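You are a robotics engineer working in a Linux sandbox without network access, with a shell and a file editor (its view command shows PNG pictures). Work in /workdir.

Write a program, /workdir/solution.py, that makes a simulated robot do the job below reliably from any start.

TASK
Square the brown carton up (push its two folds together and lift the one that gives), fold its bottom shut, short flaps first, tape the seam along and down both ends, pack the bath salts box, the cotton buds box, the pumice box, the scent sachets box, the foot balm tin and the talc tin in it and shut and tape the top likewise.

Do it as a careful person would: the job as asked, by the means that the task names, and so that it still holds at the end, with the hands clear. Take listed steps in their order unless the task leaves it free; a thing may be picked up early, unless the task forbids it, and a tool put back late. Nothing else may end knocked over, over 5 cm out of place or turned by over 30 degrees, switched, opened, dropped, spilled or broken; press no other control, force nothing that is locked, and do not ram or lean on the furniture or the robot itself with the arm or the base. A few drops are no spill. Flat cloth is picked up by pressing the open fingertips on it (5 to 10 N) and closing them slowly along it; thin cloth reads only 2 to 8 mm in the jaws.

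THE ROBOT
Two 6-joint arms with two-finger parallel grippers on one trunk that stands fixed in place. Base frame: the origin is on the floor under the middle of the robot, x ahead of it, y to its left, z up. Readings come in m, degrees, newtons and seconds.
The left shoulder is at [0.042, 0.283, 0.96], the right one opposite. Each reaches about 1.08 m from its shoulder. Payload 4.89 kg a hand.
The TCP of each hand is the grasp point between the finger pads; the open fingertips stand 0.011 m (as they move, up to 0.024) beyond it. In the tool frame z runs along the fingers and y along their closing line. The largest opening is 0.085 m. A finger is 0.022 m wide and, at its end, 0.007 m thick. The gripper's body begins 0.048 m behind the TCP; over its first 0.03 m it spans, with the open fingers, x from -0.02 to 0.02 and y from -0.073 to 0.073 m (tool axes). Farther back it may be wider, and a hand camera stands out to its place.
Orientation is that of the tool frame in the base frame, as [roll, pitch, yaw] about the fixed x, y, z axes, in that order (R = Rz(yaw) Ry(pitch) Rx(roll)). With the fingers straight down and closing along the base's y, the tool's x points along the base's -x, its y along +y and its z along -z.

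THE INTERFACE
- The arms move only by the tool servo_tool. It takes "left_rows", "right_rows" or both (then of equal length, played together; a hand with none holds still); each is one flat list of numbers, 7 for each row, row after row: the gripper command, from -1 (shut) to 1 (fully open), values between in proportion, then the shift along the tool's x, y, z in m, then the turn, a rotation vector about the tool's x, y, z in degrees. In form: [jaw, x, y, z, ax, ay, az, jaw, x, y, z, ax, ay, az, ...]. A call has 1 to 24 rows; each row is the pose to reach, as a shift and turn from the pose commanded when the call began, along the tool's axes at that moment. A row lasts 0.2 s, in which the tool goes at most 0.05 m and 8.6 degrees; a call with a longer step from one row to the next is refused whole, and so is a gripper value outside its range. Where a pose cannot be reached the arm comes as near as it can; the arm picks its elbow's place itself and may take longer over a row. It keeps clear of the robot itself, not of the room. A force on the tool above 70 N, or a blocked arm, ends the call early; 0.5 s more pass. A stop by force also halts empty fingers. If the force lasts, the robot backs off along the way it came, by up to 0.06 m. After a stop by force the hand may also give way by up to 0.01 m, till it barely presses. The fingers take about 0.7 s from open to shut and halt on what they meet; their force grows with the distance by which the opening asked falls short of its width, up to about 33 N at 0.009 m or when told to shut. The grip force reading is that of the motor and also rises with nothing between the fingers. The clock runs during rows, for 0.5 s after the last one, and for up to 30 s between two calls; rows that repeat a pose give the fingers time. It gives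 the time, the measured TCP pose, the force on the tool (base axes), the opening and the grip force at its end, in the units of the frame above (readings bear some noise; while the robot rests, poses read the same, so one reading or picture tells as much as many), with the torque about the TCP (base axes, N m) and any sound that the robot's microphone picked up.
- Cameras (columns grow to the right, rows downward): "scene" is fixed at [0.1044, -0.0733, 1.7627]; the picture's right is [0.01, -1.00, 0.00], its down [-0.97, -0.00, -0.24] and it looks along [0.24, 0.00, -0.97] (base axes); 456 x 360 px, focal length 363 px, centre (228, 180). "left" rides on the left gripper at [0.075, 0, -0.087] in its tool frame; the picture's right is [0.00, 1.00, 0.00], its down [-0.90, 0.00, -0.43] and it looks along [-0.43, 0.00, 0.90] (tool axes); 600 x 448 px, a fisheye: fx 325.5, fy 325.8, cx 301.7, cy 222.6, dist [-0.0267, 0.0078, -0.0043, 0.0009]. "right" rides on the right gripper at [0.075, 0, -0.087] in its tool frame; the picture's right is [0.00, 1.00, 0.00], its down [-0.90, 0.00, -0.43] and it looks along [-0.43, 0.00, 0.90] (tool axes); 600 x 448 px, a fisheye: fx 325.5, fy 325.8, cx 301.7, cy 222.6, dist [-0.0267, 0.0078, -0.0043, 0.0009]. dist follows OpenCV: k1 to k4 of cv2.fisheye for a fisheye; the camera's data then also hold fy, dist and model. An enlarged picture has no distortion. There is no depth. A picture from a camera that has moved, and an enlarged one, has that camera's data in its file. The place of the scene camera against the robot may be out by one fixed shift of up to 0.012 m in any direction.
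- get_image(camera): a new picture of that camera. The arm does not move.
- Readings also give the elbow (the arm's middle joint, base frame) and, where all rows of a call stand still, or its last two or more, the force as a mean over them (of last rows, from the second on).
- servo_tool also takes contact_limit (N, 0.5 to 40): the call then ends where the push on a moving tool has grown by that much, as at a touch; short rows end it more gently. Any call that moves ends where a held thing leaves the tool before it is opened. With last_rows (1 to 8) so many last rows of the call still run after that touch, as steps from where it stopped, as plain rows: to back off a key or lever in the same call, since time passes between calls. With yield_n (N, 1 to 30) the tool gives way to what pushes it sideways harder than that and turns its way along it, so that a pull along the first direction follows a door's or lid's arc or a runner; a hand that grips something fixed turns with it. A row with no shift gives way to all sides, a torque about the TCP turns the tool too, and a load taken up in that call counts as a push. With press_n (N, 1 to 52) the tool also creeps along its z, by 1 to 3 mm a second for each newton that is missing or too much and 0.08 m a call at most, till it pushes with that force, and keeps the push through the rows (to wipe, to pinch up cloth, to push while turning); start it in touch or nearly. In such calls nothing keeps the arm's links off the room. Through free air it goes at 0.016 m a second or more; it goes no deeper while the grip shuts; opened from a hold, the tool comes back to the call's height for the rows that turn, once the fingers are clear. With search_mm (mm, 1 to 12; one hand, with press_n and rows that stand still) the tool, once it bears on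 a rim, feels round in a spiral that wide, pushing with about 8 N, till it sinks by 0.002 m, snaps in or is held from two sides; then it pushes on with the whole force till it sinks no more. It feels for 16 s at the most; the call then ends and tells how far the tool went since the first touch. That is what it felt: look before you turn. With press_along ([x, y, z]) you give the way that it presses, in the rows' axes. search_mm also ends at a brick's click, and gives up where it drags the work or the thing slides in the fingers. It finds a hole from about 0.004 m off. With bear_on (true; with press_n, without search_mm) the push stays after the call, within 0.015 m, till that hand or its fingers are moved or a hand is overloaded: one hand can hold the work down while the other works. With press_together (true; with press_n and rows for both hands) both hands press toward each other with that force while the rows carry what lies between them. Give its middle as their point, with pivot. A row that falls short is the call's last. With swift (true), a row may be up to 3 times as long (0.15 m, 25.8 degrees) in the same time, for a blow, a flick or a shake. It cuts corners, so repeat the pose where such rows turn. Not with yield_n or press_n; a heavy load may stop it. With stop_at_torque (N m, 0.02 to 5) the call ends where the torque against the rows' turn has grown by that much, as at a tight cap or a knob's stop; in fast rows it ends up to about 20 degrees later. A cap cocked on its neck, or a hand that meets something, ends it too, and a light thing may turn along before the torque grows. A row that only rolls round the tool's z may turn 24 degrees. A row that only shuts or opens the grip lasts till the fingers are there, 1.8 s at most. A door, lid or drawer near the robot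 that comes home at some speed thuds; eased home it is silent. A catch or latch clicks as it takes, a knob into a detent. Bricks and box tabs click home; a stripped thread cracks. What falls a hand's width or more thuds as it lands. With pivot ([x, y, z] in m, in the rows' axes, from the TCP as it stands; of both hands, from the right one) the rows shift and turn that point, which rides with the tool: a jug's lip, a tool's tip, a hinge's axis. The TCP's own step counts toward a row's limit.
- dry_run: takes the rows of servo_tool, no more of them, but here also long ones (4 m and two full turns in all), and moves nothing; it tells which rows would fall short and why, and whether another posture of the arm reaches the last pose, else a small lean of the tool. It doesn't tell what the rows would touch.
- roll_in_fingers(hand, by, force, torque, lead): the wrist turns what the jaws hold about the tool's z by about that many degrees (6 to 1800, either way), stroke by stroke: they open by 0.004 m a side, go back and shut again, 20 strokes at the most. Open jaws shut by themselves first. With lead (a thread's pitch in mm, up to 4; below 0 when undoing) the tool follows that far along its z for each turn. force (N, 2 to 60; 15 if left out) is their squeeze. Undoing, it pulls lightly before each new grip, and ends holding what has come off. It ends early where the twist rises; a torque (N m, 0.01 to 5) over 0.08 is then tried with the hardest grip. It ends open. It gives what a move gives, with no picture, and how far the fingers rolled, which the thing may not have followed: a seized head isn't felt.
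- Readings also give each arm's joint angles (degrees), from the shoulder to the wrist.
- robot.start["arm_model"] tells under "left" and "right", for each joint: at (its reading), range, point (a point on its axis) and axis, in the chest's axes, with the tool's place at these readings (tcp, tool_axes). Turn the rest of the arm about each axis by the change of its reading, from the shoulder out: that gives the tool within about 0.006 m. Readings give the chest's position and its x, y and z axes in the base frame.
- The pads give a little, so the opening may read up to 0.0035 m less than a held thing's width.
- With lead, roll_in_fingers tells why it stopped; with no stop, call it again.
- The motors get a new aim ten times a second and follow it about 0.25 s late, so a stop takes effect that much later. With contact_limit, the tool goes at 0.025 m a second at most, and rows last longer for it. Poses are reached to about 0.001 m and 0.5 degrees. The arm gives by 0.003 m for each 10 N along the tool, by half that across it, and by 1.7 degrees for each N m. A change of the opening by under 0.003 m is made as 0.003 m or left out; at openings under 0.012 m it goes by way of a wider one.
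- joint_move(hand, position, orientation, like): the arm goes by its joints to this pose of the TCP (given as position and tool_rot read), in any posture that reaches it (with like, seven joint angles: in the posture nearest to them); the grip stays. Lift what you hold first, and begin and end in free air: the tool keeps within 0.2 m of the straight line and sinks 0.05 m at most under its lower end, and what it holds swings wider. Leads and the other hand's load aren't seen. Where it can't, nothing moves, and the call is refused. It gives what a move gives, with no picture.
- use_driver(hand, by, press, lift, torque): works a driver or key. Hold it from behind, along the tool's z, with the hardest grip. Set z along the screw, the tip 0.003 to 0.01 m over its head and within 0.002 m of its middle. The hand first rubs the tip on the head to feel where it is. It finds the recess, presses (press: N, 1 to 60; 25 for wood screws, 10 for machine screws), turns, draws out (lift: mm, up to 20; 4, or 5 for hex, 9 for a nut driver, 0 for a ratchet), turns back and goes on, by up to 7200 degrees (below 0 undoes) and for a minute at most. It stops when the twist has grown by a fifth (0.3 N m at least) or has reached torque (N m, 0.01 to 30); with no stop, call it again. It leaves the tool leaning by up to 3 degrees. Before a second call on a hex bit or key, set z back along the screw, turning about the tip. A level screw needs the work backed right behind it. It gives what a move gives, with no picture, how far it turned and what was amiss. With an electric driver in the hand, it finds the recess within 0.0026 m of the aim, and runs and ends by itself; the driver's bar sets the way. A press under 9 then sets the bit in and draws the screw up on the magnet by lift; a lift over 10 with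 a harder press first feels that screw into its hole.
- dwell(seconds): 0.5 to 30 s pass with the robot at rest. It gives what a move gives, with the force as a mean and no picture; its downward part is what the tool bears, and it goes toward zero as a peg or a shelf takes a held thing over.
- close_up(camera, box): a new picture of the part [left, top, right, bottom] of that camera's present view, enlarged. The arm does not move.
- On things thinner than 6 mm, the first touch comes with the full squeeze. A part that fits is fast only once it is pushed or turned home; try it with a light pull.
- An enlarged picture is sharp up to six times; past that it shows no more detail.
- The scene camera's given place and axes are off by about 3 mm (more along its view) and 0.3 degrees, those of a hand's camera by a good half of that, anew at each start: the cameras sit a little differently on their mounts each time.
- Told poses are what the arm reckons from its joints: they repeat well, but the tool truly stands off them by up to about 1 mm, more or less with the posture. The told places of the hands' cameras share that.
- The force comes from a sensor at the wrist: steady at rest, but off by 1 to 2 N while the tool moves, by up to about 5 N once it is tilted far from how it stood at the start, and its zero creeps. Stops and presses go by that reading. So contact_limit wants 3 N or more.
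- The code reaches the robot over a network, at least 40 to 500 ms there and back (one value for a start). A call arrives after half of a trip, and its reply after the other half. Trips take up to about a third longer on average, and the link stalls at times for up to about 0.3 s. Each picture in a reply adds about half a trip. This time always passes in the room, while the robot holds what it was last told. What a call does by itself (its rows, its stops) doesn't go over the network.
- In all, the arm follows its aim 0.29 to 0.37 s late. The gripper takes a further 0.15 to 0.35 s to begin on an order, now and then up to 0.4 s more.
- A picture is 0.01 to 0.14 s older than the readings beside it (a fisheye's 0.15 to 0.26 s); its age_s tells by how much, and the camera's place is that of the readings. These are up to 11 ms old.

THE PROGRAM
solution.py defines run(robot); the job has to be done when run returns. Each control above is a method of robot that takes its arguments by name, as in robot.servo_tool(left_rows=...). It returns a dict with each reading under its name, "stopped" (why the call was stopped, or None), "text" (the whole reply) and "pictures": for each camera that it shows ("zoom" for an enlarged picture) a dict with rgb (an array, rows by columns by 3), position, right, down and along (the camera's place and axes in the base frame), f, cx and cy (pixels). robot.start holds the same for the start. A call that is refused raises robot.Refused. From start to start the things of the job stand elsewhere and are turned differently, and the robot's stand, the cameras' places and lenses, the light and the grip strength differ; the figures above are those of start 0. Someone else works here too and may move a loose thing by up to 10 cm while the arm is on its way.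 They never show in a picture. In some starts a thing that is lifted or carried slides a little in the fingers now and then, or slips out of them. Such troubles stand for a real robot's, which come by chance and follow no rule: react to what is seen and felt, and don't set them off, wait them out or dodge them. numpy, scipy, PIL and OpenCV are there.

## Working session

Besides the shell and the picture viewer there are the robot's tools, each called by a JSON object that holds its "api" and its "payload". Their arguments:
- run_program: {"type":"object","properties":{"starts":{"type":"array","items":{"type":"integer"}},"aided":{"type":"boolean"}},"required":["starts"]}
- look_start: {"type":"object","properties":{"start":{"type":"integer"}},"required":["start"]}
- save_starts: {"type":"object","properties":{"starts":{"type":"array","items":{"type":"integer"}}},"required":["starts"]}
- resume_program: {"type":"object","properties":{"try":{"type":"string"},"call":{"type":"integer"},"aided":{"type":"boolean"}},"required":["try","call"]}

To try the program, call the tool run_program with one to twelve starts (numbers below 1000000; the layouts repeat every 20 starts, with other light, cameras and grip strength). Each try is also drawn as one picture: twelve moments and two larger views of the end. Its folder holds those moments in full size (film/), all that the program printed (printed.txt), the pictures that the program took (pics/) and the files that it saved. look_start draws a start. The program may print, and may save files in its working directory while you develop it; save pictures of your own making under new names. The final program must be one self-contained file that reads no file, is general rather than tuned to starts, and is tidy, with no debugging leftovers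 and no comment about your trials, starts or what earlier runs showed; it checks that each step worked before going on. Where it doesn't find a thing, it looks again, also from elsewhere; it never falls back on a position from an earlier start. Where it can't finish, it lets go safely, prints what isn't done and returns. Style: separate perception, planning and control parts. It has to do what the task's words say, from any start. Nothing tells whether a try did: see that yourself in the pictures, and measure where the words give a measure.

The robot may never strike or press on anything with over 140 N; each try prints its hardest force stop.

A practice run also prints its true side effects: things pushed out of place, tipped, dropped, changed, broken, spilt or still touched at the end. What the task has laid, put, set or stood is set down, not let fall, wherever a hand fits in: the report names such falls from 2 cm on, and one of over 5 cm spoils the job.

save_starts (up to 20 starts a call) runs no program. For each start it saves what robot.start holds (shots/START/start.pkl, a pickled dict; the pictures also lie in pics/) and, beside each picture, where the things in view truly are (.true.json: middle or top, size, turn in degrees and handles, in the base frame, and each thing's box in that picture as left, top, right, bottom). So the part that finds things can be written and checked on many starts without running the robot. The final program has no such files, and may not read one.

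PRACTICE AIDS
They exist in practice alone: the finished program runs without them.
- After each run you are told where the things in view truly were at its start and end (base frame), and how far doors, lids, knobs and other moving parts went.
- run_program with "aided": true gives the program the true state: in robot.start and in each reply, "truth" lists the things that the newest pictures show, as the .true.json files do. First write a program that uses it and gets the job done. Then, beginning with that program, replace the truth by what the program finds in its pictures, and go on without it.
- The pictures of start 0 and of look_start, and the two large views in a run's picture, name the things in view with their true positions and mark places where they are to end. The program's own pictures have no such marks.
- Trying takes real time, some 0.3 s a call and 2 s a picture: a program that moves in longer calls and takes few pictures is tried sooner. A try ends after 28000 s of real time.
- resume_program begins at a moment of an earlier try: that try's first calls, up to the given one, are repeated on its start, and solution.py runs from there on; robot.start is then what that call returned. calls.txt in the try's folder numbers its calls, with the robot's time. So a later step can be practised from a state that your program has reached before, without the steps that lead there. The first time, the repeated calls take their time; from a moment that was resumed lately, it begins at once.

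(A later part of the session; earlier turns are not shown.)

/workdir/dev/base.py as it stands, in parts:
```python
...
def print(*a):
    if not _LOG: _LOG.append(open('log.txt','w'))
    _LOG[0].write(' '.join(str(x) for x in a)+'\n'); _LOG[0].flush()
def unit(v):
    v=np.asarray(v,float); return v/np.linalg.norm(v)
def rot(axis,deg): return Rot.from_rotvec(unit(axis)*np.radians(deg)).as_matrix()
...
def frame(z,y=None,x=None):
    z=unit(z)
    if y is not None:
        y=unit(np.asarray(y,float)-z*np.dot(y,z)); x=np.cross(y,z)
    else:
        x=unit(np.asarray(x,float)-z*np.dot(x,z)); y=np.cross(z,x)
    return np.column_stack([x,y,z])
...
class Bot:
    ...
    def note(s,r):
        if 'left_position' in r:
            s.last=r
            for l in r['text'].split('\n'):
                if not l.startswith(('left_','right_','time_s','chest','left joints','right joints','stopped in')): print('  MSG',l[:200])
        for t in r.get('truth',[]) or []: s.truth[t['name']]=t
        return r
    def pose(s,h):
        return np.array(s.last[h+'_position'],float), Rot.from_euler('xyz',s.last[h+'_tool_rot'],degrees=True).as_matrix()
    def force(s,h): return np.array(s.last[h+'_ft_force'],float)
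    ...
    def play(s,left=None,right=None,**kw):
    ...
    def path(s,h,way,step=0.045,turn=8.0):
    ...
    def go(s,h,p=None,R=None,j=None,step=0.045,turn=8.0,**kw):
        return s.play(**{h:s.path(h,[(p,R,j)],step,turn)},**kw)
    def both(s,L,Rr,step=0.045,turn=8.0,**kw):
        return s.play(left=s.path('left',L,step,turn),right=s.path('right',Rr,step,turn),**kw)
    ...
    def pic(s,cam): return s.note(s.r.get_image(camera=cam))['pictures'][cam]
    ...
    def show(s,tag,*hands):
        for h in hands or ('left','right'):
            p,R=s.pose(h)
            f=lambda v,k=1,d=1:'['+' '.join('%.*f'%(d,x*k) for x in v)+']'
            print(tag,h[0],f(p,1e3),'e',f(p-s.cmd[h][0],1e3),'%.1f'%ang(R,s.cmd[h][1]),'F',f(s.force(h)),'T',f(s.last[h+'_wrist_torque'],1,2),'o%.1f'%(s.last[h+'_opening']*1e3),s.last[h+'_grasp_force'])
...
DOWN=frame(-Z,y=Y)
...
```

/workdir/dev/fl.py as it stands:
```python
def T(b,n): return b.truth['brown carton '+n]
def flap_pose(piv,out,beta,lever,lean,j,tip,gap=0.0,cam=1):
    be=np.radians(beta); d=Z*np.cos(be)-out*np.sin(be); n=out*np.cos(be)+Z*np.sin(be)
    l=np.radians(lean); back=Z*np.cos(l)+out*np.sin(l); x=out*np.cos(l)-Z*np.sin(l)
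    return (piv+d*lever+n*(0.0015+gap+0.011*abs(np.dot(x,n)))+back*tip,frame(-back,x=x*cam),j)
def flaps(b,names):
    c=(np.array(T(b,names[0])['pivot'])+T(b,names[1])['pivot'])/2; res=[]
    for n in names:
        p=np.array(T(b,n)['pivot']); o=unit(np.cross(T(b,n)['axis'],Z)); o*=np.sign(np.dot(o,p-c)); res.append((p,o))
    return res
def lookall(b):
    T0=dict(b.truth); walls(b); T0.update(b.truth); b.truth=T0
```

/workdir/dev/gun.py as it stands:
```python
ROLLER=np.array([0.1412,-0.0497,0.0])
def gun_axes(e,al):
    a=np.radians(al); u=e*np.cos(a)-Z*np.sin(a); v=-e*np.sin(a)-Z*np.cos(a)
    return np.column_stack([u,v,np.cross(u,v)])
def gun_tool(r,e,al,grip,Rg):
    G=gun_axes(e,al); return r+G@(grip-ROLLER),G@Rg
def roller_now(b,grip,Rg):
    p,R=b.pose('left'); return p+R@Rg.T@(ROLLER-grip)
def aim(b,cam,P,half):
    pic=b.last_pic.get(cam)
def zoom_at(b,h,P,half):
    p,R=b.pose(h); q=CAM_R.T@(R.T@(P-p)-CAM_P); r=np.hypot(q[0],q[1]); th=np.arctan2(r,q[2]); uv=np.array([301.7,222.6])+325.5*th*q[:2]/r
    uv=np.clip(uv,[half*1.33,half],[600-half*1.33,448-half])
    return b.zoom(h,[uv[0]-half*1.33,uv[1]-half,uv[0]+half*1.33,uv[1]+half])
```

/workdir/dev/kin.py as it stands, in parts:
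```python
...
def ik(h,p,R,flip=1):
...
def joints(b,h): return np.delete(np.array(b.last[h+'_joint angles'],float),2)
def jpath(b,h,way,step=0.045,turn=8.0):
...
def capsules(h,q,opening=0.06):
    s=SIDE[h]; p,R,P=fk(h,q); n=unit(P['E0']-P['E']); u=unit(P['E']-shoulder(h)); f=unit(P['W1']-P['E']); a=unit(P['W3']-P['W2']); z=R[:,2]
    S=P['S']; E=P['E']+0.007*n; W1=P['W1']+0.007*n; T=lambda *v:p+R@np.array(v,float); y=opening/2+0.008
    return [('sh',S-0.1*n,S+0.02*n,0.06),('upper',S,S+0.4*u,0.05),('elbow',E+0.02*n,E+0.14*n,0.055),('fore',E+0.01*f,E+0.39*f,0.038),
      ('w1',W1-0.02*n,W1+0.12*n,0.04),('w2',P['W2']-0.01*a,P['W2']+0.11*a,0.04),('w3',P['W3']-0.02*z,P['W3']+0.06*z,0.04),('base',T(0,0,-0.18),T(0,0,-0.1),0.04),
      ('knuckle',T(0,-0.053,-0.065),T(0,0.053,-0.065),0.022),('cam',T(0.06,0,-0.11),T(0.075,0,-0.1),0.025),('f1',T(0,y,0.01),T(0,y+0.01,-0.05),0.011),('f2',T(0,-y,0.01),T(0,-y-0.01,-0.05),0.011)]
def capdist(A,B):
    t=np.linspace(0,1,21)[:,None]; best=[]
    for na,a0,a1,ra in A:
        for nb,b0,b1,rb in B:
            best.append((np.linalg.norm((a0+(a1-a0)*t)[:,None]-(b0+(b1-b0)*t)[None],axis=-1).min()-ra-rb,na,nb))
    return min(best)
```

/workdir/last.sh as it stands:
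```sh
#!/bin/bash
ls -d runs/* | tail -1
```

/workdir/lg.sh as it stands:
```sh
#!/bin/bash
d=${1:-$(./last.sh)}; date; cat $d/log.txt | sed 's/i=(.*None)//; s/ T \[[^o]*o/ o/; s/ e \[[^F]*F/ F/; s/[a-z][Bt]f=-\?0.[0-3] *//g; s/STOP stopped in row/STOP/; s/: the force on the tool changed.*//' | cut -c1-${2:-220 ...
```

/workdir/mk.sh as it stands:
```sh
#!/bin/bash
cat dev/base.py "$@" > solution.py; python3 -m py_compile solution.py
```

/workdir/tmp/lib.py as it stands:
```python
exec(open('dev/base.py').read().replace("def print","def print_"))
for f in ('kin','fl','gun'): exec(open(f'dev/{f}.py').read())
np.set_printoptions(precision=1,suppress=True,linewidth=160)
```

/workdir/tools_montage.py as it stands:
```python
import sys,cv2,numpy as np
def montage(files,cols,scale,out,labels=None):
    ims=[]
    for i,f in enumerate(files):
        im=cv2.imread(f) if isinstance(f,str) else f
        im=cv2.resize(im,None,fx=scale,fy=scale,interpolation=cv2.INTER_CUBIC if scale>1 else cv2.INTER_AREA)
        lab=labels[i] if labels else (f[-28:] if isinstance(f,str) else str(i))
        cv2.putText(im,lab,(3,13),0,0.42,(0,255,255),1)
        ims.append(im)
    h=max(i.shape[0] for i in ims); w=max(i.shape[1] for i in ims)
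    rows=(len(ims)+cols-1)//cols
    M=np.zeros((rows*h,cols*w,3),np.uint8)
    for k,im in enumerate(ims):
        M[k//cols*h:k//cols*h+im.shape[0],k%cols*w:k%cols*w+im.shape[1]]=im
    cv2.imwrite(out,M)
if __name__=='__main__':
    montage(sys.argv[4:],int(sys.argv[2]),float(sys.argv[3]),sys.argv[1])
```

{"api": "resume_program", "payload": {"try": "014_start5", "call": 70, "aided": true}}

```text
start 5: the program ran to its end; ended at 140 s after 30 calls; force stops 2, the hardest at 92 N; side effects: tape gun is still touched; gift carton back bottom is still touched; gift carton front bottom is still touched; picture: runs/018_start5/film.png
truly, at the start (base frame, m): brown carton middle [0.444, 0.254, 0.75], turned -90.0 degrees; bath salts box middle [0.525, -0.189, 0.766], turned -170.0 degrees; brown carton inside top [0.4, 0.255, 0.826], turned -90.0 degrees; cotton buds box middle [0.557, -0.069, 0.764], turned -90.0 degrees; pumice box middle [0.43, -0.219, 0.762], turned 6.0 degrees; scent sachets box middle [0.437, -0.064, 0.763], turned 82.0 degrees; foot balm tin middle [0.399, -0.153, 0.763], turned 80.0 degrees; talc tin middle [0.367, -0.079, 0.767], turned -113.0 degrees; red tape gun middle [0.458, 0.516, 0.777], turned -2.0 degrees; brown carton left top flap middle [0.53, 0.289, 0.756], turned to 0.0 degrees (shut 90.0, open 0.0); brown carton front top flap middle [0.533, 0.254, 0.75], turned to 0.0 degrees (shut 90.0, open 0.0); brown carton right top flap middle [0.528, 0.069, 0.752], turned to -0.0 degrees (shut 90.0, open 0.0); carton leaflet middle [0.771, 0.047, 0.873], turned -97.0 degrees; brown carton left wall middle [0.445, 0.29, 0.756], turned to 2.0 degrees (shut 90.0, open 0.0); brown carton right wall middle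 [0.443, 0.069, 0.752], turned to 2.0 degrees (shut 90.0, open 0.0); brown carton back top flap middle [0.532, 0.104, 0.759], turned to 0.0 degrees (shut 90.0, open 0.0)
truly, at the end (base frame, m): brown carton middle [0.327, 0.252, 0.874], turned -83.0 degrees; bath salts box middle [0.525, -0.189, 0.766], turned -170.0 degrees; brown carton inside top [0.403, 0.261, 0.919], turned -83.0 degrees; cotton buds box middle [0.557, -0.069, 0.764], turned -90.0 degrees; pumice box middle [0.43, -0.219, 0.762], turned 6.0 degrees; scent sachets box middle [0.437, -0.063, 0.763], turned 82.0 degrees; foot balm tin middle [0.399, -0.153, 0.763], turned 80.0 degrees; talc tin middle [0.367, -0.079, 0.767], turned -113.0 degrees; brown carton back bottom flap middle [0.467, 0.267, 0.961], turned to 20.1 degrees (shut 90.0, open 0.0); brown carton front bottom flap middle [0.344, 0.254, 0.959], turned to 27.1 degrees (shut 90.0, open 0.0); brown carton right bottom flap middle [0.412, 0.187, 0.925], turned to 83.5 degrees (shut 90.0, open 0.0); red tape gun middle [0.365, 0.52, 0.978], turned -82.0 degrees; brown carton left bottom flap middle [0.395, 0.334, 0.924], turned to 85.0 degrees (shut 90.0, open 0.0); brown carton back wall middle [0.48, 0.268, 0.874], turned to 90.7 degrees (shut 90.0, open 0.0); brown carton right wall middle [0.417, 0.149, 0.874], turned to 89.3 degrees (shut 90.0, open 0.0); brown carton left wall middle [0.391, 0.371, 0.874], turned to 89.3 degrees (shut 90.0, open 0.0)
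truly, parts that move: brown carton left top flap turns from 90 (shut) to 0 (open) degrees: 0 at the start, 0 to 0 on the way, 0 at the end; brown carton front top flap turns from 90 (shut) to 0 (open) degrees: 0 at the start, 0 to 2.9 on the way, 0.9 at the end; brown carton right top flap turns from 90 (shut) to 0 (open) degrees: -0 at the start, -0 to -0 on the way, -0 at the end; brown carton left wall turns from 90 (shut) to 0 (open) degrees: 2 at the start, 2 to 89.6 on the way, 89.3 at the end; brown carton right wall turns from 90 (shut) to 0 (open) degrees: 2 at the start, 2 to 89.6 on the way, 89.3 at the end; brown carton back top flap turns from 90 (shut) to 0 (open) degrees: 0 at the start, 0 to 2.2 on the way, 1.4 at the end; brown carton right bottom flap turns from 90 (shut) to 0 (open) degrees: 79.7 at the start, 79.7 to 85.3 on the way, 83.5 at the end; brown carton left bottom flap turns from 90 (shut) to 0 (open) degrees: 82.6 at the start, 82.6 to 86.6 on the way, 85 at the end
```

```bash
cd /workdir; ./lg.sh
```

```text
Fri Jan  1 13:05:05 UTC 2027
  MSG taken
swung l [290.0 244.3 1044.4] F [-1.6 -1.4 -0.6] o59.1 0.1
swung r [502.9 272.5 1045.8] F [-0.1 0.1 0.7] o59.1 0.1
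ready l [290.2 243.8 1004.6] F [-1.1 -1.1 0.1] o59.1 0.1
ready r [503.1 272.8 1005.4] F [0.5 0.5 0.9] o59.1 0.0
20 [-12.3  -4.9  -0.5] [11.8  4.4 -0.8]
    C=([0.322, 0.249, 0.877], -83.0, 90) kBf=16.1 ktf=0.5 kw=90.5 fBf=21.0 ftf=0.7  lBf=83.1 lw=89.5 rBf=80.9 rw=89.5
  MSG stops so far: 1, the hardest at 80 N
STOP 7 (left hand): the force on the tool passed its limit a
  MSG stops so far: 1, the hardest at 80 N
60 [-4.8 -1.3  4.5] [5.5 1.2 0. ]
    C=([0.325, 0.248, 0.874], -84.0, 90) kBf=19.8 ktf=0.8 kw=90.4 fBf=24.6 ftf=2.9  lBf=83.9 lw=89.6 rBf=82.6 rw=89.6
  MSG stops so far: 2, the hardest at 92 N
STOP 3 (left hand): the force on the tool passed its limit a
  MSG stops so far: 2, the hardest at 92 N
30 [-0.7 -0.2  1.4] [-0.3 -0.2 -0.5]
    C=([0.317, 0.25, 0.874], -83.0, 90) kBf=20.6 ktf=1.1 kw=90.7 fBf=38.9 ftf=0.9  lBf=86.6 lw=89.3 rBf=85.1 rw=89.3
  MSG stops so far: 2, the hardest at 92 N
    C=([0.327, 0.252, 0.874], -83.0, 90) kBf=20.4 ktf=1.1 kw=90.8 fBf=24.8  lBf=84.9 lw=89.2 rBf=83.9 rw=89.2
  MSG stops so far: 2, the hardest at 92 N
  MSG stops so far: 2, the hardest at 92 N
at l [399.1 500.7 775.5] F [-0.3 0.3 0.3] o55.2 0.1
at r [406.0 237.8 1083.6] F [0.6 0.6 0.8] o51.3 0.0
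  MSG stops so far: 2, the hardest at 92 N
grip l [399.0 500.6 775.5] F [-1.3 -1.3 3.2] o21.6 37.8
  MSG stops so far: 2, the hardest at 92 N
  MSG stops so far: 2, the hardest at 92 N
  MSG stops so far: 2, the hardest at 92 N
  MSG stops so far: 2, the hardest at 92 N
[ 0.1 -4.1 25.8]
    C=([0.328, 0.252, 0.874], -83.0, 90) kBf=21.0 ktf=2.2 kw=90.7 fBf=25.6  lBf=84.8 lw=89.3 rBf=83.8 rw=89.3
  MSG stops so far: 2, the hardest at 92 N
[ 0.5 -2.9 38.4]
    C=([0.328, 0.252, 0.874], -83.0, 90) kBf=20.6 ktf=2.0 kw=90.7 fBf=26.3  lBf=84.9 lw=89.3 rBf=83.7 rw=89.3
  MSG stops so far: 2, the hardest at 92 N
[ 0.5 -3.7 49.8]
    C=([0.328, 0.252, 0.874], -83.0, 90) kBf=20.3 ktf=2.0 kw=90.7 fBf=26.9  lBf=85.0 lw=89.3 rBf=83.6 rw=89.3
hold r [408.8 238.8 972.0] F [1.0 -3.0 50.6] o37.3 0.2
  MSG stops so far: 2, the hardest at 92 N
ready l [362.3 533.7 1036.6] F [-0.9 4.4 -7.0] o21.6 37.4
    C=([0.327, 0.252, 0.874], -83.0, 90) kBf=20.1 ktf=1.4 kw=90.7 fBf=27.1  lBf=85.0 lw=89.3 rBf=83.5 rw=89.3
```

```bash
cd /workdir
./lg.sh runs/014_start5 200 | cut -c1-150 | sed 's/C=(.*90)//' | head -22
```

```text
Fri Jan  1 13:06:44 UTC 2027
  MSG taken
3 [-0.6  0.7 -0.4] [-0.3 -0.7 -0.1]
     kw=105.6 ftf=1.0  lBf=3.1 lw=74.4 rBf=2.8 rw=74.4
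6 [-0.6  1.6 -0.7] [ 0.3 -1.1 -0.8]
     kw=91.2 lBf=5.7 lw=88.8 rBf=6.1 rw=88.8
15 [-1.1  4.1 -1.1] [ 0.4 -3.7  0. ]
     kw=91.2 lBf=14.4 lw=88.8 rBf=14.6 rw=88.8
35 [-1.7  3.5  0.2] [ 0.6 -2.7  1.5]
     kw=91.2 lBf=32.7 lw=88.8 rBf=36.3 rw=88.8
60 [-1.4  2.2  0.9] [ 1.4 -0.4  2.9]
     kw=91.2 lBf=58.5 lw=88.8 rBf=60.7 rw=88.8
80 [-0.2  0.6  3.3] [ 0.3 -1.9  3. ]
     kw=91.3 lBf=78.7 lw=88.7 rBf=79.8 rw=88.7
95 [-0.7  1.6  3.3] [ 0.1 -0.1  3.2]
     kw=91.3 lBf=94.4 lw=88.7 rBf=93.6 rw=88.7
115 [-0.6 -0.2  3.3] [-0.7  0.5  3.7]
     kw=91.3 ftf=0.9  lBf=115.8 lw=88.7 rBf=112.6 rw=88.7
130 [-0.3 -1.4  2.7] [-0.3  1.1  3.3]
     kw=91.3 ftf=0.9  lBf=131.9 lw=88.7 rBf=127.4 rw=88.7
142 [-0.3 -2.7  1.4] [-1.2  2.3  2.1]
     kw=91.3 ftf=0.7  lBf=144.4 lw=88.7 rBf=139.4 rw=88.7
```

```bash
cd /workdir; sed -i "s/'stopped in')/'stopped in','stops so far','taken')/" dev/base.py; cat > dev/e9.py <<'EOF'
def run(robot):
    b=Bot(robot); j=0.4; tip=0.0187
    c=np.array([0.3995,0.2585,0.925]); e=rot(Z,-82.5)@X; w=np.cross(Z,e)
    A=lambda be,gap=0,up=0,lean=35:flap_pose(c-w*0.0765+up*Z,-w,be,0.062,lean,j,tip,gap)
    B=lambda be,gap=0,up=0:flap_pose(c+w*0.0765+up*Z,w,be,0.062,3+be/10,j,tip,gap)
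    back=rot(e,8)@Z; back=back if back@w<0 else rot(e,-8)@Z
    RH=frame(-back,x=w); H=lambda z:(c+0.02*w+z*Z+back*0.011,RH,1.0)
    b.both([(b.cmd['left'][0]+0.06*Z,)],[(b.cmd['right'][0]+0.04*Z,)])
    l=A(0,0.015,0.04)
    b.play(right=jpath(b,'right',[H(0.1)]),left=jpath(b,'left',[(l[0]+0.05*Z,l[1]),l])); b.show('swung')
    b.both([A(0,0.015)],[H(0.03)]); b.note(robot.dwell(seconds=0.5)); f0=[b.force('left'),b.force('right')]
    def rep(t): b.note(robot.dwell(seconds=0.5)); print(t,b.force('left')-f0[0],b.force('right')-f0[1]); lookall(b)
    b.go('right',*H(-0.011),step=0.01); rep('hold')
    b.go('left',*A(0),step=0.006)
    b.play(left=[A(x) for x in range(4,21,4)]); rep(20)
    b.play(left=[A(x) for x in range(24,49,4)]); rep(48)
    b.go('right',*H(0.1),step=0.02); rep('up')
    b.play(left=[A(x) for x in range(53,89,5)]); rep(88)
    b.both([A(88)],[B(0,0.015,0.04),B(0,0.015)]); b.show('B')
    b.go('right',*B(0),step=0.006)
    b.play(right=[B(x) for x in range(5,41,5)]); rep(40)
    b.play(right=[B(x) for x in range(43,89,5)]); rep(88)
    b.play(left=[A(x) for x in range(82,30,-7)],right=[B(x) for x in range(82,30,-7)])
    b.both([(b.cmd['left'][0]+0.1*Z,)],[(b.cmd['right'][0]+0.06*Z,)],step=0.03); lookall(b)
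    g=np.array([0.458,0.516,0.777]); G=rot(Z,-2)
    grip=np.array([-0.055,-0.0165,0.0]); Rg=DOWN
    p=g+G@grip; R=G@Rg
    RR=frame(-Z,x=e)
    b.play(left=jpath(b,'left',[(np.array([p[0],p[1],1.08]),R,0.3)]))
    b.play(left=b.path('left',[(p+0.1*Z,R,0.3),(p,R,0.3)]),right=jpath(b,'right',[(c+0.02*e+0.13*Z,RR,0.2)])); b.show('at')
    b.grip('left',-1); b.show('grip','left')
    b.go('left',p+0.03*Z,step=0.015); b.go('left',p+0.3*Z+0.05*Y)
    b.go('right',c+0.02*e+0.08*Z); f0=b.force('right')
    b.go('right',c+0.02*e+0.035*Z,j=-0.1,step=0.006); print(b.force('right')-f0); lookall(b)
    b.go('right',c+0.02*e+0.028*Z,step=0.003); print(b.force('right')-f0); lookall(b)
    b.go('right',c+0.02*e+0.022*Z,step=0.003); print(b.force('right')-f0); lookall(b); b.show('hold','right')
    b.play(left=jpath(b,'left',[gun_tool(c-0.2*e+0.0*Z,e,60,grip,Rg),gun_tool(c-0.15*e-0.04*Z,e,60,grip,Rg)])); b.show('ready','left'); lookall(b)
EOF
./mk.sh dev/kin.py dev/fl.py dev/gun.py dev/e9.py
cat > tmp/a.py <<'EOF'
exec(open('tmp/lib.py').read())
c=np.array([0.3995,0.2585,0.925]); e=rot(Z,-82.5)@X; w=np.cross(Z,e);j=.4;tip=.0187
A=lambda be,gap=0,up=0,lean=35:flap_pose(c-w*0.0765+up*Z,-w,be,0.062,lean,j,tip,gap)
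B=lambda be,gap=0,up=0:flap_pose(c+w*0.0765+up*Z,w,be,0.062,3+be/10,j,tip,gap)
back=rot(e,8)@Z; back=back if back@w<0 else rot(e,-8)@Z
RH=frame(-back,x=w); H=lambda z:(c+0.02*w+z*Z+back*0.011,RH,1.0)
for l,r in [(A(0,.015,.04),H(.1)),(A(48),H(-.011)),(A(48),H(.1)),(A(88),H(.1)),(A(88),B(88))]:
    ql,qr=ik('left',*l[:2]),ik('right',*r[:2]); print(ql,qr,capdist(capsules('left',ql),capsules('right',qr)))
EOF
python3 tmp/a.py
```

```text
[ 26.5 -46.  145.5 129.6 108.7  28.9] [  54.1   35.8   59.9  101.2   95.8 -133.7] (np.float64(0.08627338455062966), 'base', 'w2')
[ 16.1 -31.1 151.1 152.6 103.3  19.7] [  54.1   39.4   70.5  115.4   95.8 -133.7] (np.float64(0.015667825703511225), 'f1', 'knuckle')
[ 16.1 -31.1 151.1 152.6 103.3  19.7] [  54.1   35.8   59.9  101.2   95.8 -133.7] (np.float64(0.04565889977309626), 'base', 'base')
[ 14.3 -22.4 153.8 164.4 102.3  18.1] [  54.1   35.8   59.9  101.2   95.8 -133.7] (np.float64(0.05073296683673895), 'base', 'base')
[ 14.3 -22.4 153.8 164.4 102.3  18.1] [  49.7   45.1   53.6   89.9   82.1 -138.4] (np.float64(0.014326371606485672), 'f2', 'f1')
```

{"api": "resume_program", "payload": {"try": "014_start5", "call": 70, "aided": true}}

```text
start 5: the program ran to its end; ended at 160 s after 45 calls; force stops 2, the hardest at 74 N; side effects: gift carton front bottom is still touched; tape gun is still touched; picture: runs/019_start5/film.png
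truly, at the start (base frame, m): brown carton middle [0.444, 0.254, 0.75], turned -90.0 degrees; bath salts box middle [0.525, -0.189, 0.766], turned -170.0 degrees; brown carton inside top [0.4, 0.255, 0.826], turned -90.0 degrees; cotton buds box middle [0.557, -0.069, 0.764], turned -90.0 degrees; pumice box middle [0.43, -0.219, 0.762], turned 6.0 degrees; scent sachets box middle [0.437, -0.064, 0.763], turned 82.0 degrees; foot balm tin middle [0.399, -0.153, 0.763], turned 80.0 degrees; talc tin middle [0.367, -0.079, 0.767], turned -113.0 degrees; red tape gun middle [0.458, 0.516, 0.777], turned -2.0 degrees; brown carton left top flap middle [0.53, 0.289, 0.756], turned to 0.0 degrees (shut 90.0, open 0.0); brown carton front top flap middle [0.533, 0.254, 0.75], turned to 0.0 degrees (shut 90.0, open 0.0); brown carton right top flap middle [0.528, 0.069, 0.752], turned to -0.0 degrees (shut 90.0, open 0.0); carton leaflet middle [0.771, 0.047, 0.873], turned -97.0 degrees; brown carton left wall middle [0.445, 0.29, 0.756], turned to 2.0 degrees (shut 90.0, open 0.0); brown carton right wall middle [0.443, 0.069, 0.752], turned to 2.0 degrees (shut 90.0, open 0.0); brown carton back top flap middle [0.532, 0.104, 0.759], turned to 0.0 degrees (shut 90.0, open 0.0)
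truly, at the end (base frame, m): brown carton middle [0.396, 0.261, 0.874], turned -82.0 degrees; bath salts box middle [0.525, -0.189, 0.766], turned -170.0 degrees; brown carton inside top [0.472, 0.271, 0.919], turned -82.0 degrees; cotton buds box middle [0.557, -0.069, 0.764], turned -90.0 degrees; pumice box middle [0.43, -0.219, 0.762], turned 6.0 degrees; scent sachets box middle [0.437, -0.063, 0.763], turned 82.0 degrees; foot balm tin middle [0.399, -0.153, 0.763], turned 80.0 degrees; talc tin middle [0.367, -0.079, 0.767], turned -113.0 degrees; brown carton front bottom flap middle [0.398, 0.261, 0.963], turned to 3.5 degrees (shut 90.0, open 0.0); brown carton right bottom flap middle [0.484, 0.195, 0.928], turned to 79.7 degrees (shut 90.0, open 0.0); red tape gun middle [0.363, 0.517, 0.973], turned -87.0 degrees; brown carton left bottom flap middle [0.461, 0.341, 0.924], turned to 86.3 degrees (shut 90.0, open 0.0); brown carton right wall middle [0.487, 0.157, 0.874], turned to 87.5 degrees (shut 90.0, open 0.0); brown carton back bottom flap middle [0.549, 0.275, 0.963], turned to 0.0 degrees (shut 90.0, open 0.0); brown carton back wall middle [0.549, 0.275, 0.874], turned to 92.5 degrees (shut 90.0, open 0.0); brown carton left wall middle [0.458, 0.379, 0.874], turned to 87.5 degrees (shut 90.0, open 0.0)
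truly, parts that move: brown carton left top flap turns from 90 (shut) to 0 (open) degrees: 0 at the start, 0 to 0 on the way, 0 at the end; brown carton front top flap turns from 90 (shut) to 0 (open) degrees: 0 at the start, -0.2 to 0.7 on the way, 0 at the end; brown carton right top flap turns from 90 (shut) to 0 (open) degrees: -0 at the start, -0 to -0 on the way, -0 at the end; brown carton left wall turns from 90 (shut) to 0 (open) degrees: 2 at the start, 2 to 88.1 on the way, 87.5 at the end; brown carton right wall turns from 90 (shut) to 0 (open) degrees: 2 at the start, 2 to 88.1 on the way, 87.5 at the end; brown carton back top flap turns from 90 (shut) to 0 (open) degrees: 0 at the start, 0 to 1.9 on the way, 1.5 at the end; brown carton right bottom flap turns from 90 (shut) to 0 (open) degrees: 79.7 at the start, 79.6 to 109.9 on the way, 79.7 at the end; brown carton left bottom flap turns from 90 (shut) to 0 (open) degrees: 82.6 at the start, 82.6 to 98.6 on the way, 86.3 at the end
```

```bash
cd /workdir; ./lg.sh
```

```text
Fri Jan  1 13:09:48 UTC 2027
swung l [288.3 244.2 1043.1] F [-1.6 -1.8 0.0] o59.1 0.1
swung r [417.9 261.4 1036.0] F [0.2 0.4 0.3] o85.1 0.1
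hold [-0.3  0.   0.1] [ 0.6 -0.5  1.9]
    C=([0.323, 0.251, 0.874], -82.0, 90) ktf=0.5 kw=91.9 lBf=98.1 lw=88.1 rBf=97.9 rw=88.1
20 [-0.6 -0.4 -0.1] [ 0.7 -0.2  0.6]
    C=([0.345, 0.254, 0.875], -82.0, 90) kw=92.6 fBf=3.5 ftf=0.6  lBf=98.6 lw=87.4 rBf=98.4 rw=87.4
48 [-1.8 -0.4  1.2] [ 0.9 -0.4  1.6]
    C=([0.374, 0.258, 0.874], -82.0, 90) kw=92.6 fBf=5.0 lBf=98.0 lw=87.4 rBf=98.3 rw=87.4
up [-13.7  -4.9  63.8] [ 14.2   4.6 -65. ]
    C=([0.378, 0.258, 0.874], -82.0, 90) kw=92.6 fBf=1.5 lBf=87.1 lw=87.4 rBf=79.7 rw=87.4
STOP 3 (right hand): the force on the tool passed its limit 
88 [-0.4 -0.7  0.7] [ 0.5 -0.1 -0.3]
    C=([0.378, 0.258, 0.874], -82.0, 90) kw=92.6 fBf=1.5 lBf=87.1 lw=87.4 rBf=79.7 rw=87.4
B l [373.4 255.5 949.5] F [-1.5 -2.0 -0.2] o59.1 0.1
B r [509.9 267.7 981.0] F [0.1 0.8 0.8] o59.1 0.1
40 [ 0.2 -0.7  0.4] [ 0.8 -0.3 -0.4]
    C=([0.394, 0.261, 0.874], -82.0, 90) ktf=1.9 kw=92.6 fBf=1.5 lBf=87.1 lw=87.4 rBf=79.6 rw=87.4
88 [ 0.1 -0.8  0.6] [-0.3 -0.9  0.8]
    C=([0.394, 0.261, 0.874], -82.0, 90) kw=92.5 fBf=1.5 lBf=86.7 lw=87.5 rBf=109.9 rw=87.5
    C=([0.394, 0.261, 0.874], -82.0, 90) ktf=1.5 kw=92.5 fBf=1.4 lBf=86.4 lw=87.4 rBf=79.7 rw=87.4
at l [398.8 502.1 776.6] F [-0.4 0.1 0.2] o55.2 0.0
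at r [403.8 235.9 1021.4] F [0.8 0.6 0.6] o51.3 0.1
grip l [398.7 502.0 776.6] F [-0.4 0.4 0.3] o22.1 37.8
[-0.3 -2.2 46.8]
    C=([0.394, 0.26, 0.874], -82.0, 90) kw=92.5 fBf=3.8  lBf=86.5 lw=87.5 rBf=79.7 rw=87.5
[ 0.1 -2.4 61.1]
    C=([0.395, 0.261, 0.874], -82.0, 90) kw=92.5 fBf=4.1  lBf=86.5 lw=87.5 rBf=79.7 rw=87.5
STOP 2 (right hand): the force on the tool passed its limit 
[ 0.  -2.1  5.4]
    C=([0.396, 0.261, 0.874], -82.0, 90) kw=92.4 fBf=4.1  lBf=86.5 lw=87.6 rBf=79.7 rw=87.6
hold r [415.1 237.5 952.7] F [0.1 -1.6 6.6] o38.4 0.0
ready l [362.4 533.4 1037.6] F [-0.9 4.7 -7.3] o22.1 37.8
    C=([0.396, 0.261, 0.874], -82.0, 90) kw=92.5 fBf=3.5  lBf=86.3 lw=87.5 rBf=79.7 rw=87.5
```

```bash
cd /workdir; ls runs/019_start5/pics | grep png | tr '\n' ' '; python3 - <<'EOF'
import cv2,glob,numpy as np
f=sorted(glob.glob('runs/019_start5/pics/*scene.png'))[-11:-5]
ims=[cv2.resize(cv2.imread(x)[90:300,20:280],None,fx=1.6,fy=1.6) for x in f]
cv2.imwrite('tmp/m.png',np.vstack([np.hstack(ims[:3]),np.hstack(ims[3:6])]))
EOF
```

```text
089_scene.png 097_scene.png 101_scene.png 104_scene.png 107_scene.png 110_scene.png 116_scene.png 119_scene.png 122_scene.png 131_scene.png 133_scene.png 135_scene.png 137_scene.png 
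```

View /workdir/tmp/m.png

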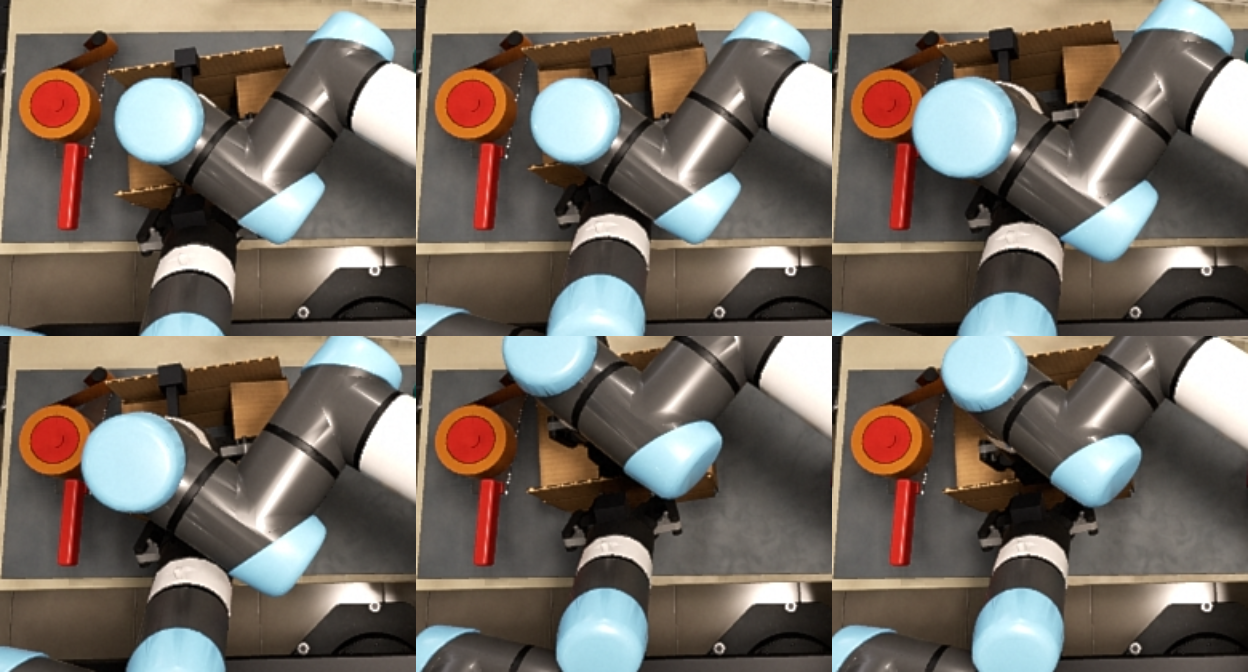

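```bash
cd /workdir; ls runs/00[5-9]*/pics/*{left,right}.png runs/01[0-3]*/pics/*{left,right}.png 2>/dev/null | tr '\n' ' '; ls runs/019_start5/film; python3 tools_montage.py tmp/m.png 2 1.3 shots/7/pics/*scene.png runs/019_start5/pics/110_scene.png shots/13/pics/*scene.png shots/19/pics/*scene.png
```

```text
runs/005_start5/pics/000_left.png runs/005_start5/pics/000_right.png runs/006_start5/pics/000_left.png runs/006_start5/pics/000_right.png runs/007_start5/pics/000_left.png runs/007_start5/pics/000_right.png runs/007_start5/pics/031_left.png runs/007_start5/pics/032_right.png runs/008_start5/pics/000_left.png runs/008_start5/pics/000_right.png runs/010_start5/pics/000_left.png runs/010_start5/pics/000_right.png runs/010_start5/pics/004_left.png runs/012_start5/pics/000_left.png runs/012_start5/pics/000_right.png runs/012_start5/pics/019_left.png runs/012_start5/pics/020_right.png runs/012_start5/pics/032_left.png runs/012_start5/pics/033_right.png 00_97s.png
01_102s.png
02_108s.png
03_116s.png
04_119s.png
05_128s.png
06_129s.png
07_137s.png
08_145s.png
09_154s.png
10_156s.png
11_160s.png
```

View /workdir/tmp/m.png

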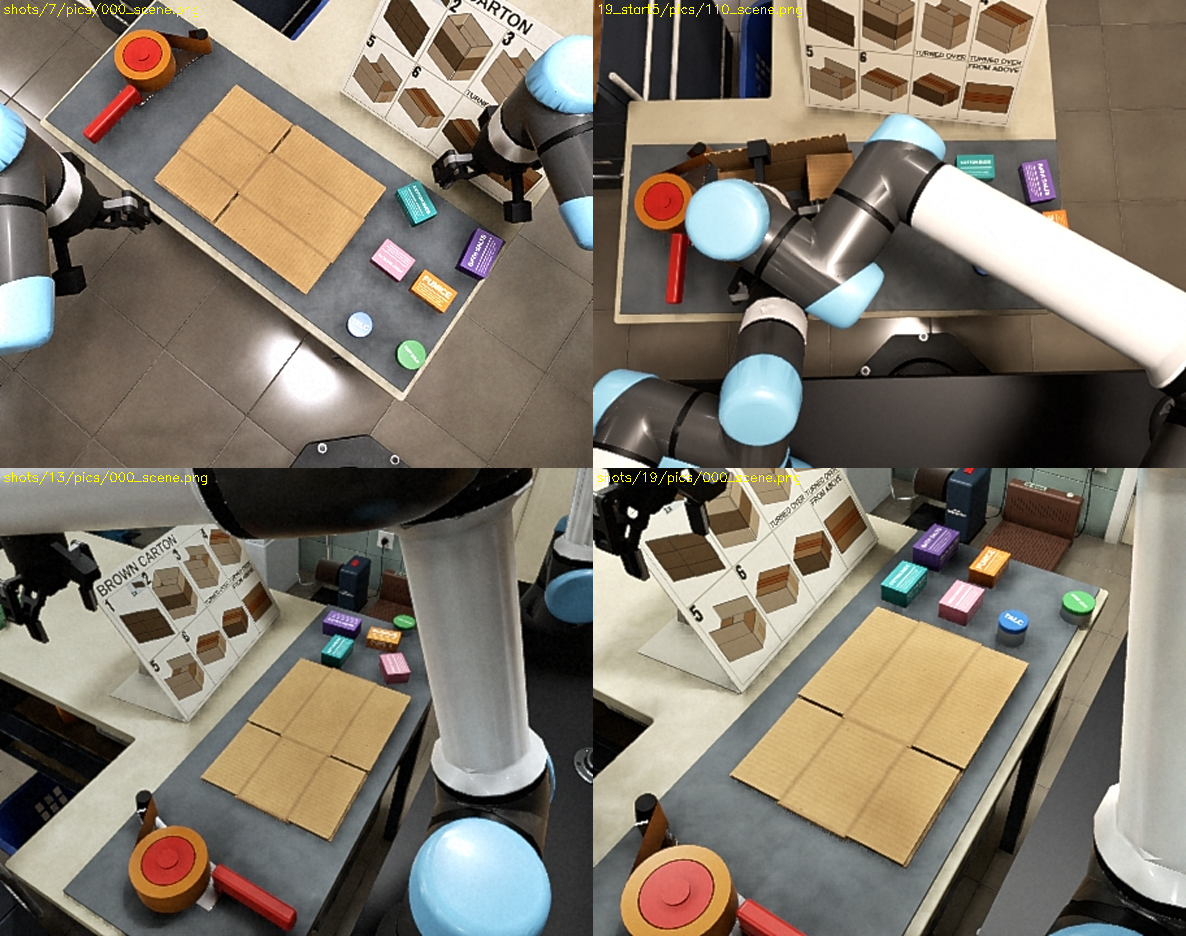

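```bash
cd /workdir; sed -n 71,92p runs/019_start5/calls.txt | tr '\n' ';'; cat > dev/e10.py <<'EOF'
def run(robot):
    b=Bot(robot); b.show('now')
    for h in ('left','right'):
        p,R=b.pose(h); F=b.force(h); T=np.array(b.last[h+'_wrist_torque']); r0=np.cross(F,T)/(F@F)
        print(h,'line in tool',R.T@r0,R.T@unit(F),'base',p+r0,joints(b,h))
    b.pic('left'); b.pic('right')
EOF
./mk.sh dev/kin.py dev/e10.py
```

```text
71 98.0 s servo_tool;72 102.4 s servo_tool;73 103.6 s servo_tool;74 104.8 s dwell;75 106.6 s servo_tool;76 107.8 s dwell;77 107.9 s get_image;78 109.4 s servo_tool;79 111.2 s servo_tool;80 112.4 s dwell;81 112.5 s get_image;82 114.8 s servo_tool;83 116.0 s dwell;84 116.1 s get_image;85 118.2 s servo_tool;86 119.3 s dwell;87 119.5 s get_image;88 120.6 s servo_tool;89 121.8 s dwell;90 121.9 s get_image;91 123.4 s servo_tool;92 124.9 s servo_tool;
```

{"api": "resume_program", "payload": {"try": "019_start5", "call": 86}}

```text
start 5: the program ran to its end; ended at 120 s after 2 calls; force stops 0; side effects: none; picture: runs/020_start5/film.png
truly, at the start (base frame, m): brown carton middle [0.444, 0.254, 0.75], turned -90.0 degrees; bath salts box middle [0.525, -0.189, 0.766], turned -170.0 degrees; brown carton inside top [0.4, 0.255, 0.826], turned -90.0 degrees; cotton buds box middle [0.557, -0.069, 0.764], turned -90.0 degrees; pumice box middle [0.43, -0.219, 0.762], turned 6.0 degrees; scent sachets box middle [0.437, -0.064, 0.763], turned 82.0 degrees; foot balm tin middle [0.399, -0.153, 0.763], turned 80.0 degrees; talc tin middle [0.367, -0.079, 0.767], turned -113.0 degrees; red tape gun middle [0.458, 0.516, 0.777], turned -2.0 degrees; brown carton left top flap middle [0.53, 0.289, 0.756], turned to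 0.0 degrees (shut 90.0, open 0.0); brown carton front top flap middle [0.533, 0.254, 0.75], turned to 0.0 degrees (shut 90.0, open 0.0); brown carton right top flap middle [0.528, 0.069, 0.752], turned to -0.0 degrees (shut 90.0, open 0.0); carton leaflet middle [0.771, 0.047, 0.873], turned -97.0 degrees; brown carton left wall middle [0.445, 0.29, 0.756], turned to 2.0 degrees (shut 90.0, open 0.0); brown carton right wall middle [0.443, 0.069, 0.752], turned to 2.0 degrees (shut 90.0, open 0.0); brown carton back top flap middle [0.532, 0.104, 0.759], turned to 0.0 degrees (shut 90.0, open 0.0)
truly, at the end (base frame, m): brown carton middle [0.378, 0.258, 0.874], turned -82.0 degrees; bath salts box middle [0.525, -0.189, 0.766], turned -170.0 degrees; brown carton inside top [0.454, 0.269, 0.919], turned -82.0 degrees; cotton buds box middle [0.557, -0.069, 0.764], turned -90.0 degrees; pumice box middle [0.43, -0.219, 0.762], turned 6.0 degrees; scent sachets box middle [0.437, -0.064, 0.763], turned 82.0 degrees; foot balm tin middle [0.399, -0.153, 0.763], turned 80.0 degrees; talc tin middle [0.367, -0.079, 0.767], turned -113.0 degrees; brown carton front bottom flap middle [0.379, 0.259, 0.963], turned to 1.5 degrees (shut 90.0, open 0.0); brown carton right bottom flap middle [0.466, 0.192, 0.928], turned to 79.7 degrees (shut 90.0, open 0.0); brown carton left bottom flap middle [0.443, 0.338, 0.923], turned to 87.1 degrees (shut 90.0, open 0.0); brown carton back bottom flap middle [0.531, 0.273, 0.963], turned to 0.0 degrees (shut 90.0, open 0.0); brown carton back wall middle [0.531, 0.273, 0.874], turned to 92.6 degrees (shut 90.0, open 0.0); brown carton right wall middle [0.469, 0.155, 0.874], turned to 87.4 degrees (shut 90.0, open 0.0); brown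 carton left wall middle [0.439, 0.376, 0.874], turned to 87.4 degrees (shut 90.0, open 0.0); brown carton front top flap middle [0.377, 0.258, 0.786], turned to -0.2 degrees (shut 90.0, open 0.0)
truly, parts that move: brown carton left top flap turns from 90 (shut) to 0 (open) degrees: 0 at the start, 0 to 0 on the way, 0 at the end; brown carton front top flap turns from 90 (shut) to 0 (open) degrees: 0 at the start, -0.2 to 0.7 on the way, -0.2 at the end; brown carton right top flap turns from 90 (shut) to 0 (open) degrees: -0 at the start, -0 to -0 on the way, -0 at the end; brown carton left wall turns from 90 (shut) to 0 (open) degrees: 2 at the start, 2 to 88.1 on the way, 87.4 at the end; brown carton right wall turns from 90 (shut) to 0 (open) degrees: 2 at the start, 2 to 88.1 on the way, 87.4 at the end; brown carton back top flap turns from 90 (shut) to 0 (open) degrees: 0 at the start, 0 to 2.5 on the way, 2.1 at the end; brown carton right bottom flap turns from 90 (shut) to 0 (open) degrees: 79.7 at the start, 79.7 to 98.4 on the way, 79.7 at the end; brown carton left bottom flap turns from 90 (shut) to 0 (open) degrees: 82.6 at the start, 82.6 to 98.6 on the way, 87.1 at the end
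```

```bash
cd /workdir; cat $(./last.sh)/log.txt; d=$(./last.sh); python3 tools_montage.py tmp/m.png 2 1.0 $(ls $d/pics/*left.png | tail -1) $(ls $d/pics/*right.png | tail -1)
```

```text
now l [355.4 250.1 1012.4] e [0.0 0.0 0.0] 0.0 F [-15.4 -6.4 63.3] T [0.11 -0.91 -0.01] o59.1 0.1
now r [420.7 257.3 1004.7] e [0.0 0.0 0.0] 0.0 F [14.2 5.4 -64.2] T [0.34 -3.48 -0.14] o85.1 0.2
left line in tool [-0.0128 -0.0003  0.0057] [-0.4022 -0.0858 -0.9115] base [0.3689 0.2517 1.0158] [ 17.2 -34.7 149.6 150.7 104.1  20.5]
right line in tool [-0.053  -0.002  -0.0001] [ 0.001  -0.0782  0.9969] base [0.3692 0.2527 0.9929] [  55.2   35.6   66.   109.3  100.5 -132.6]
```

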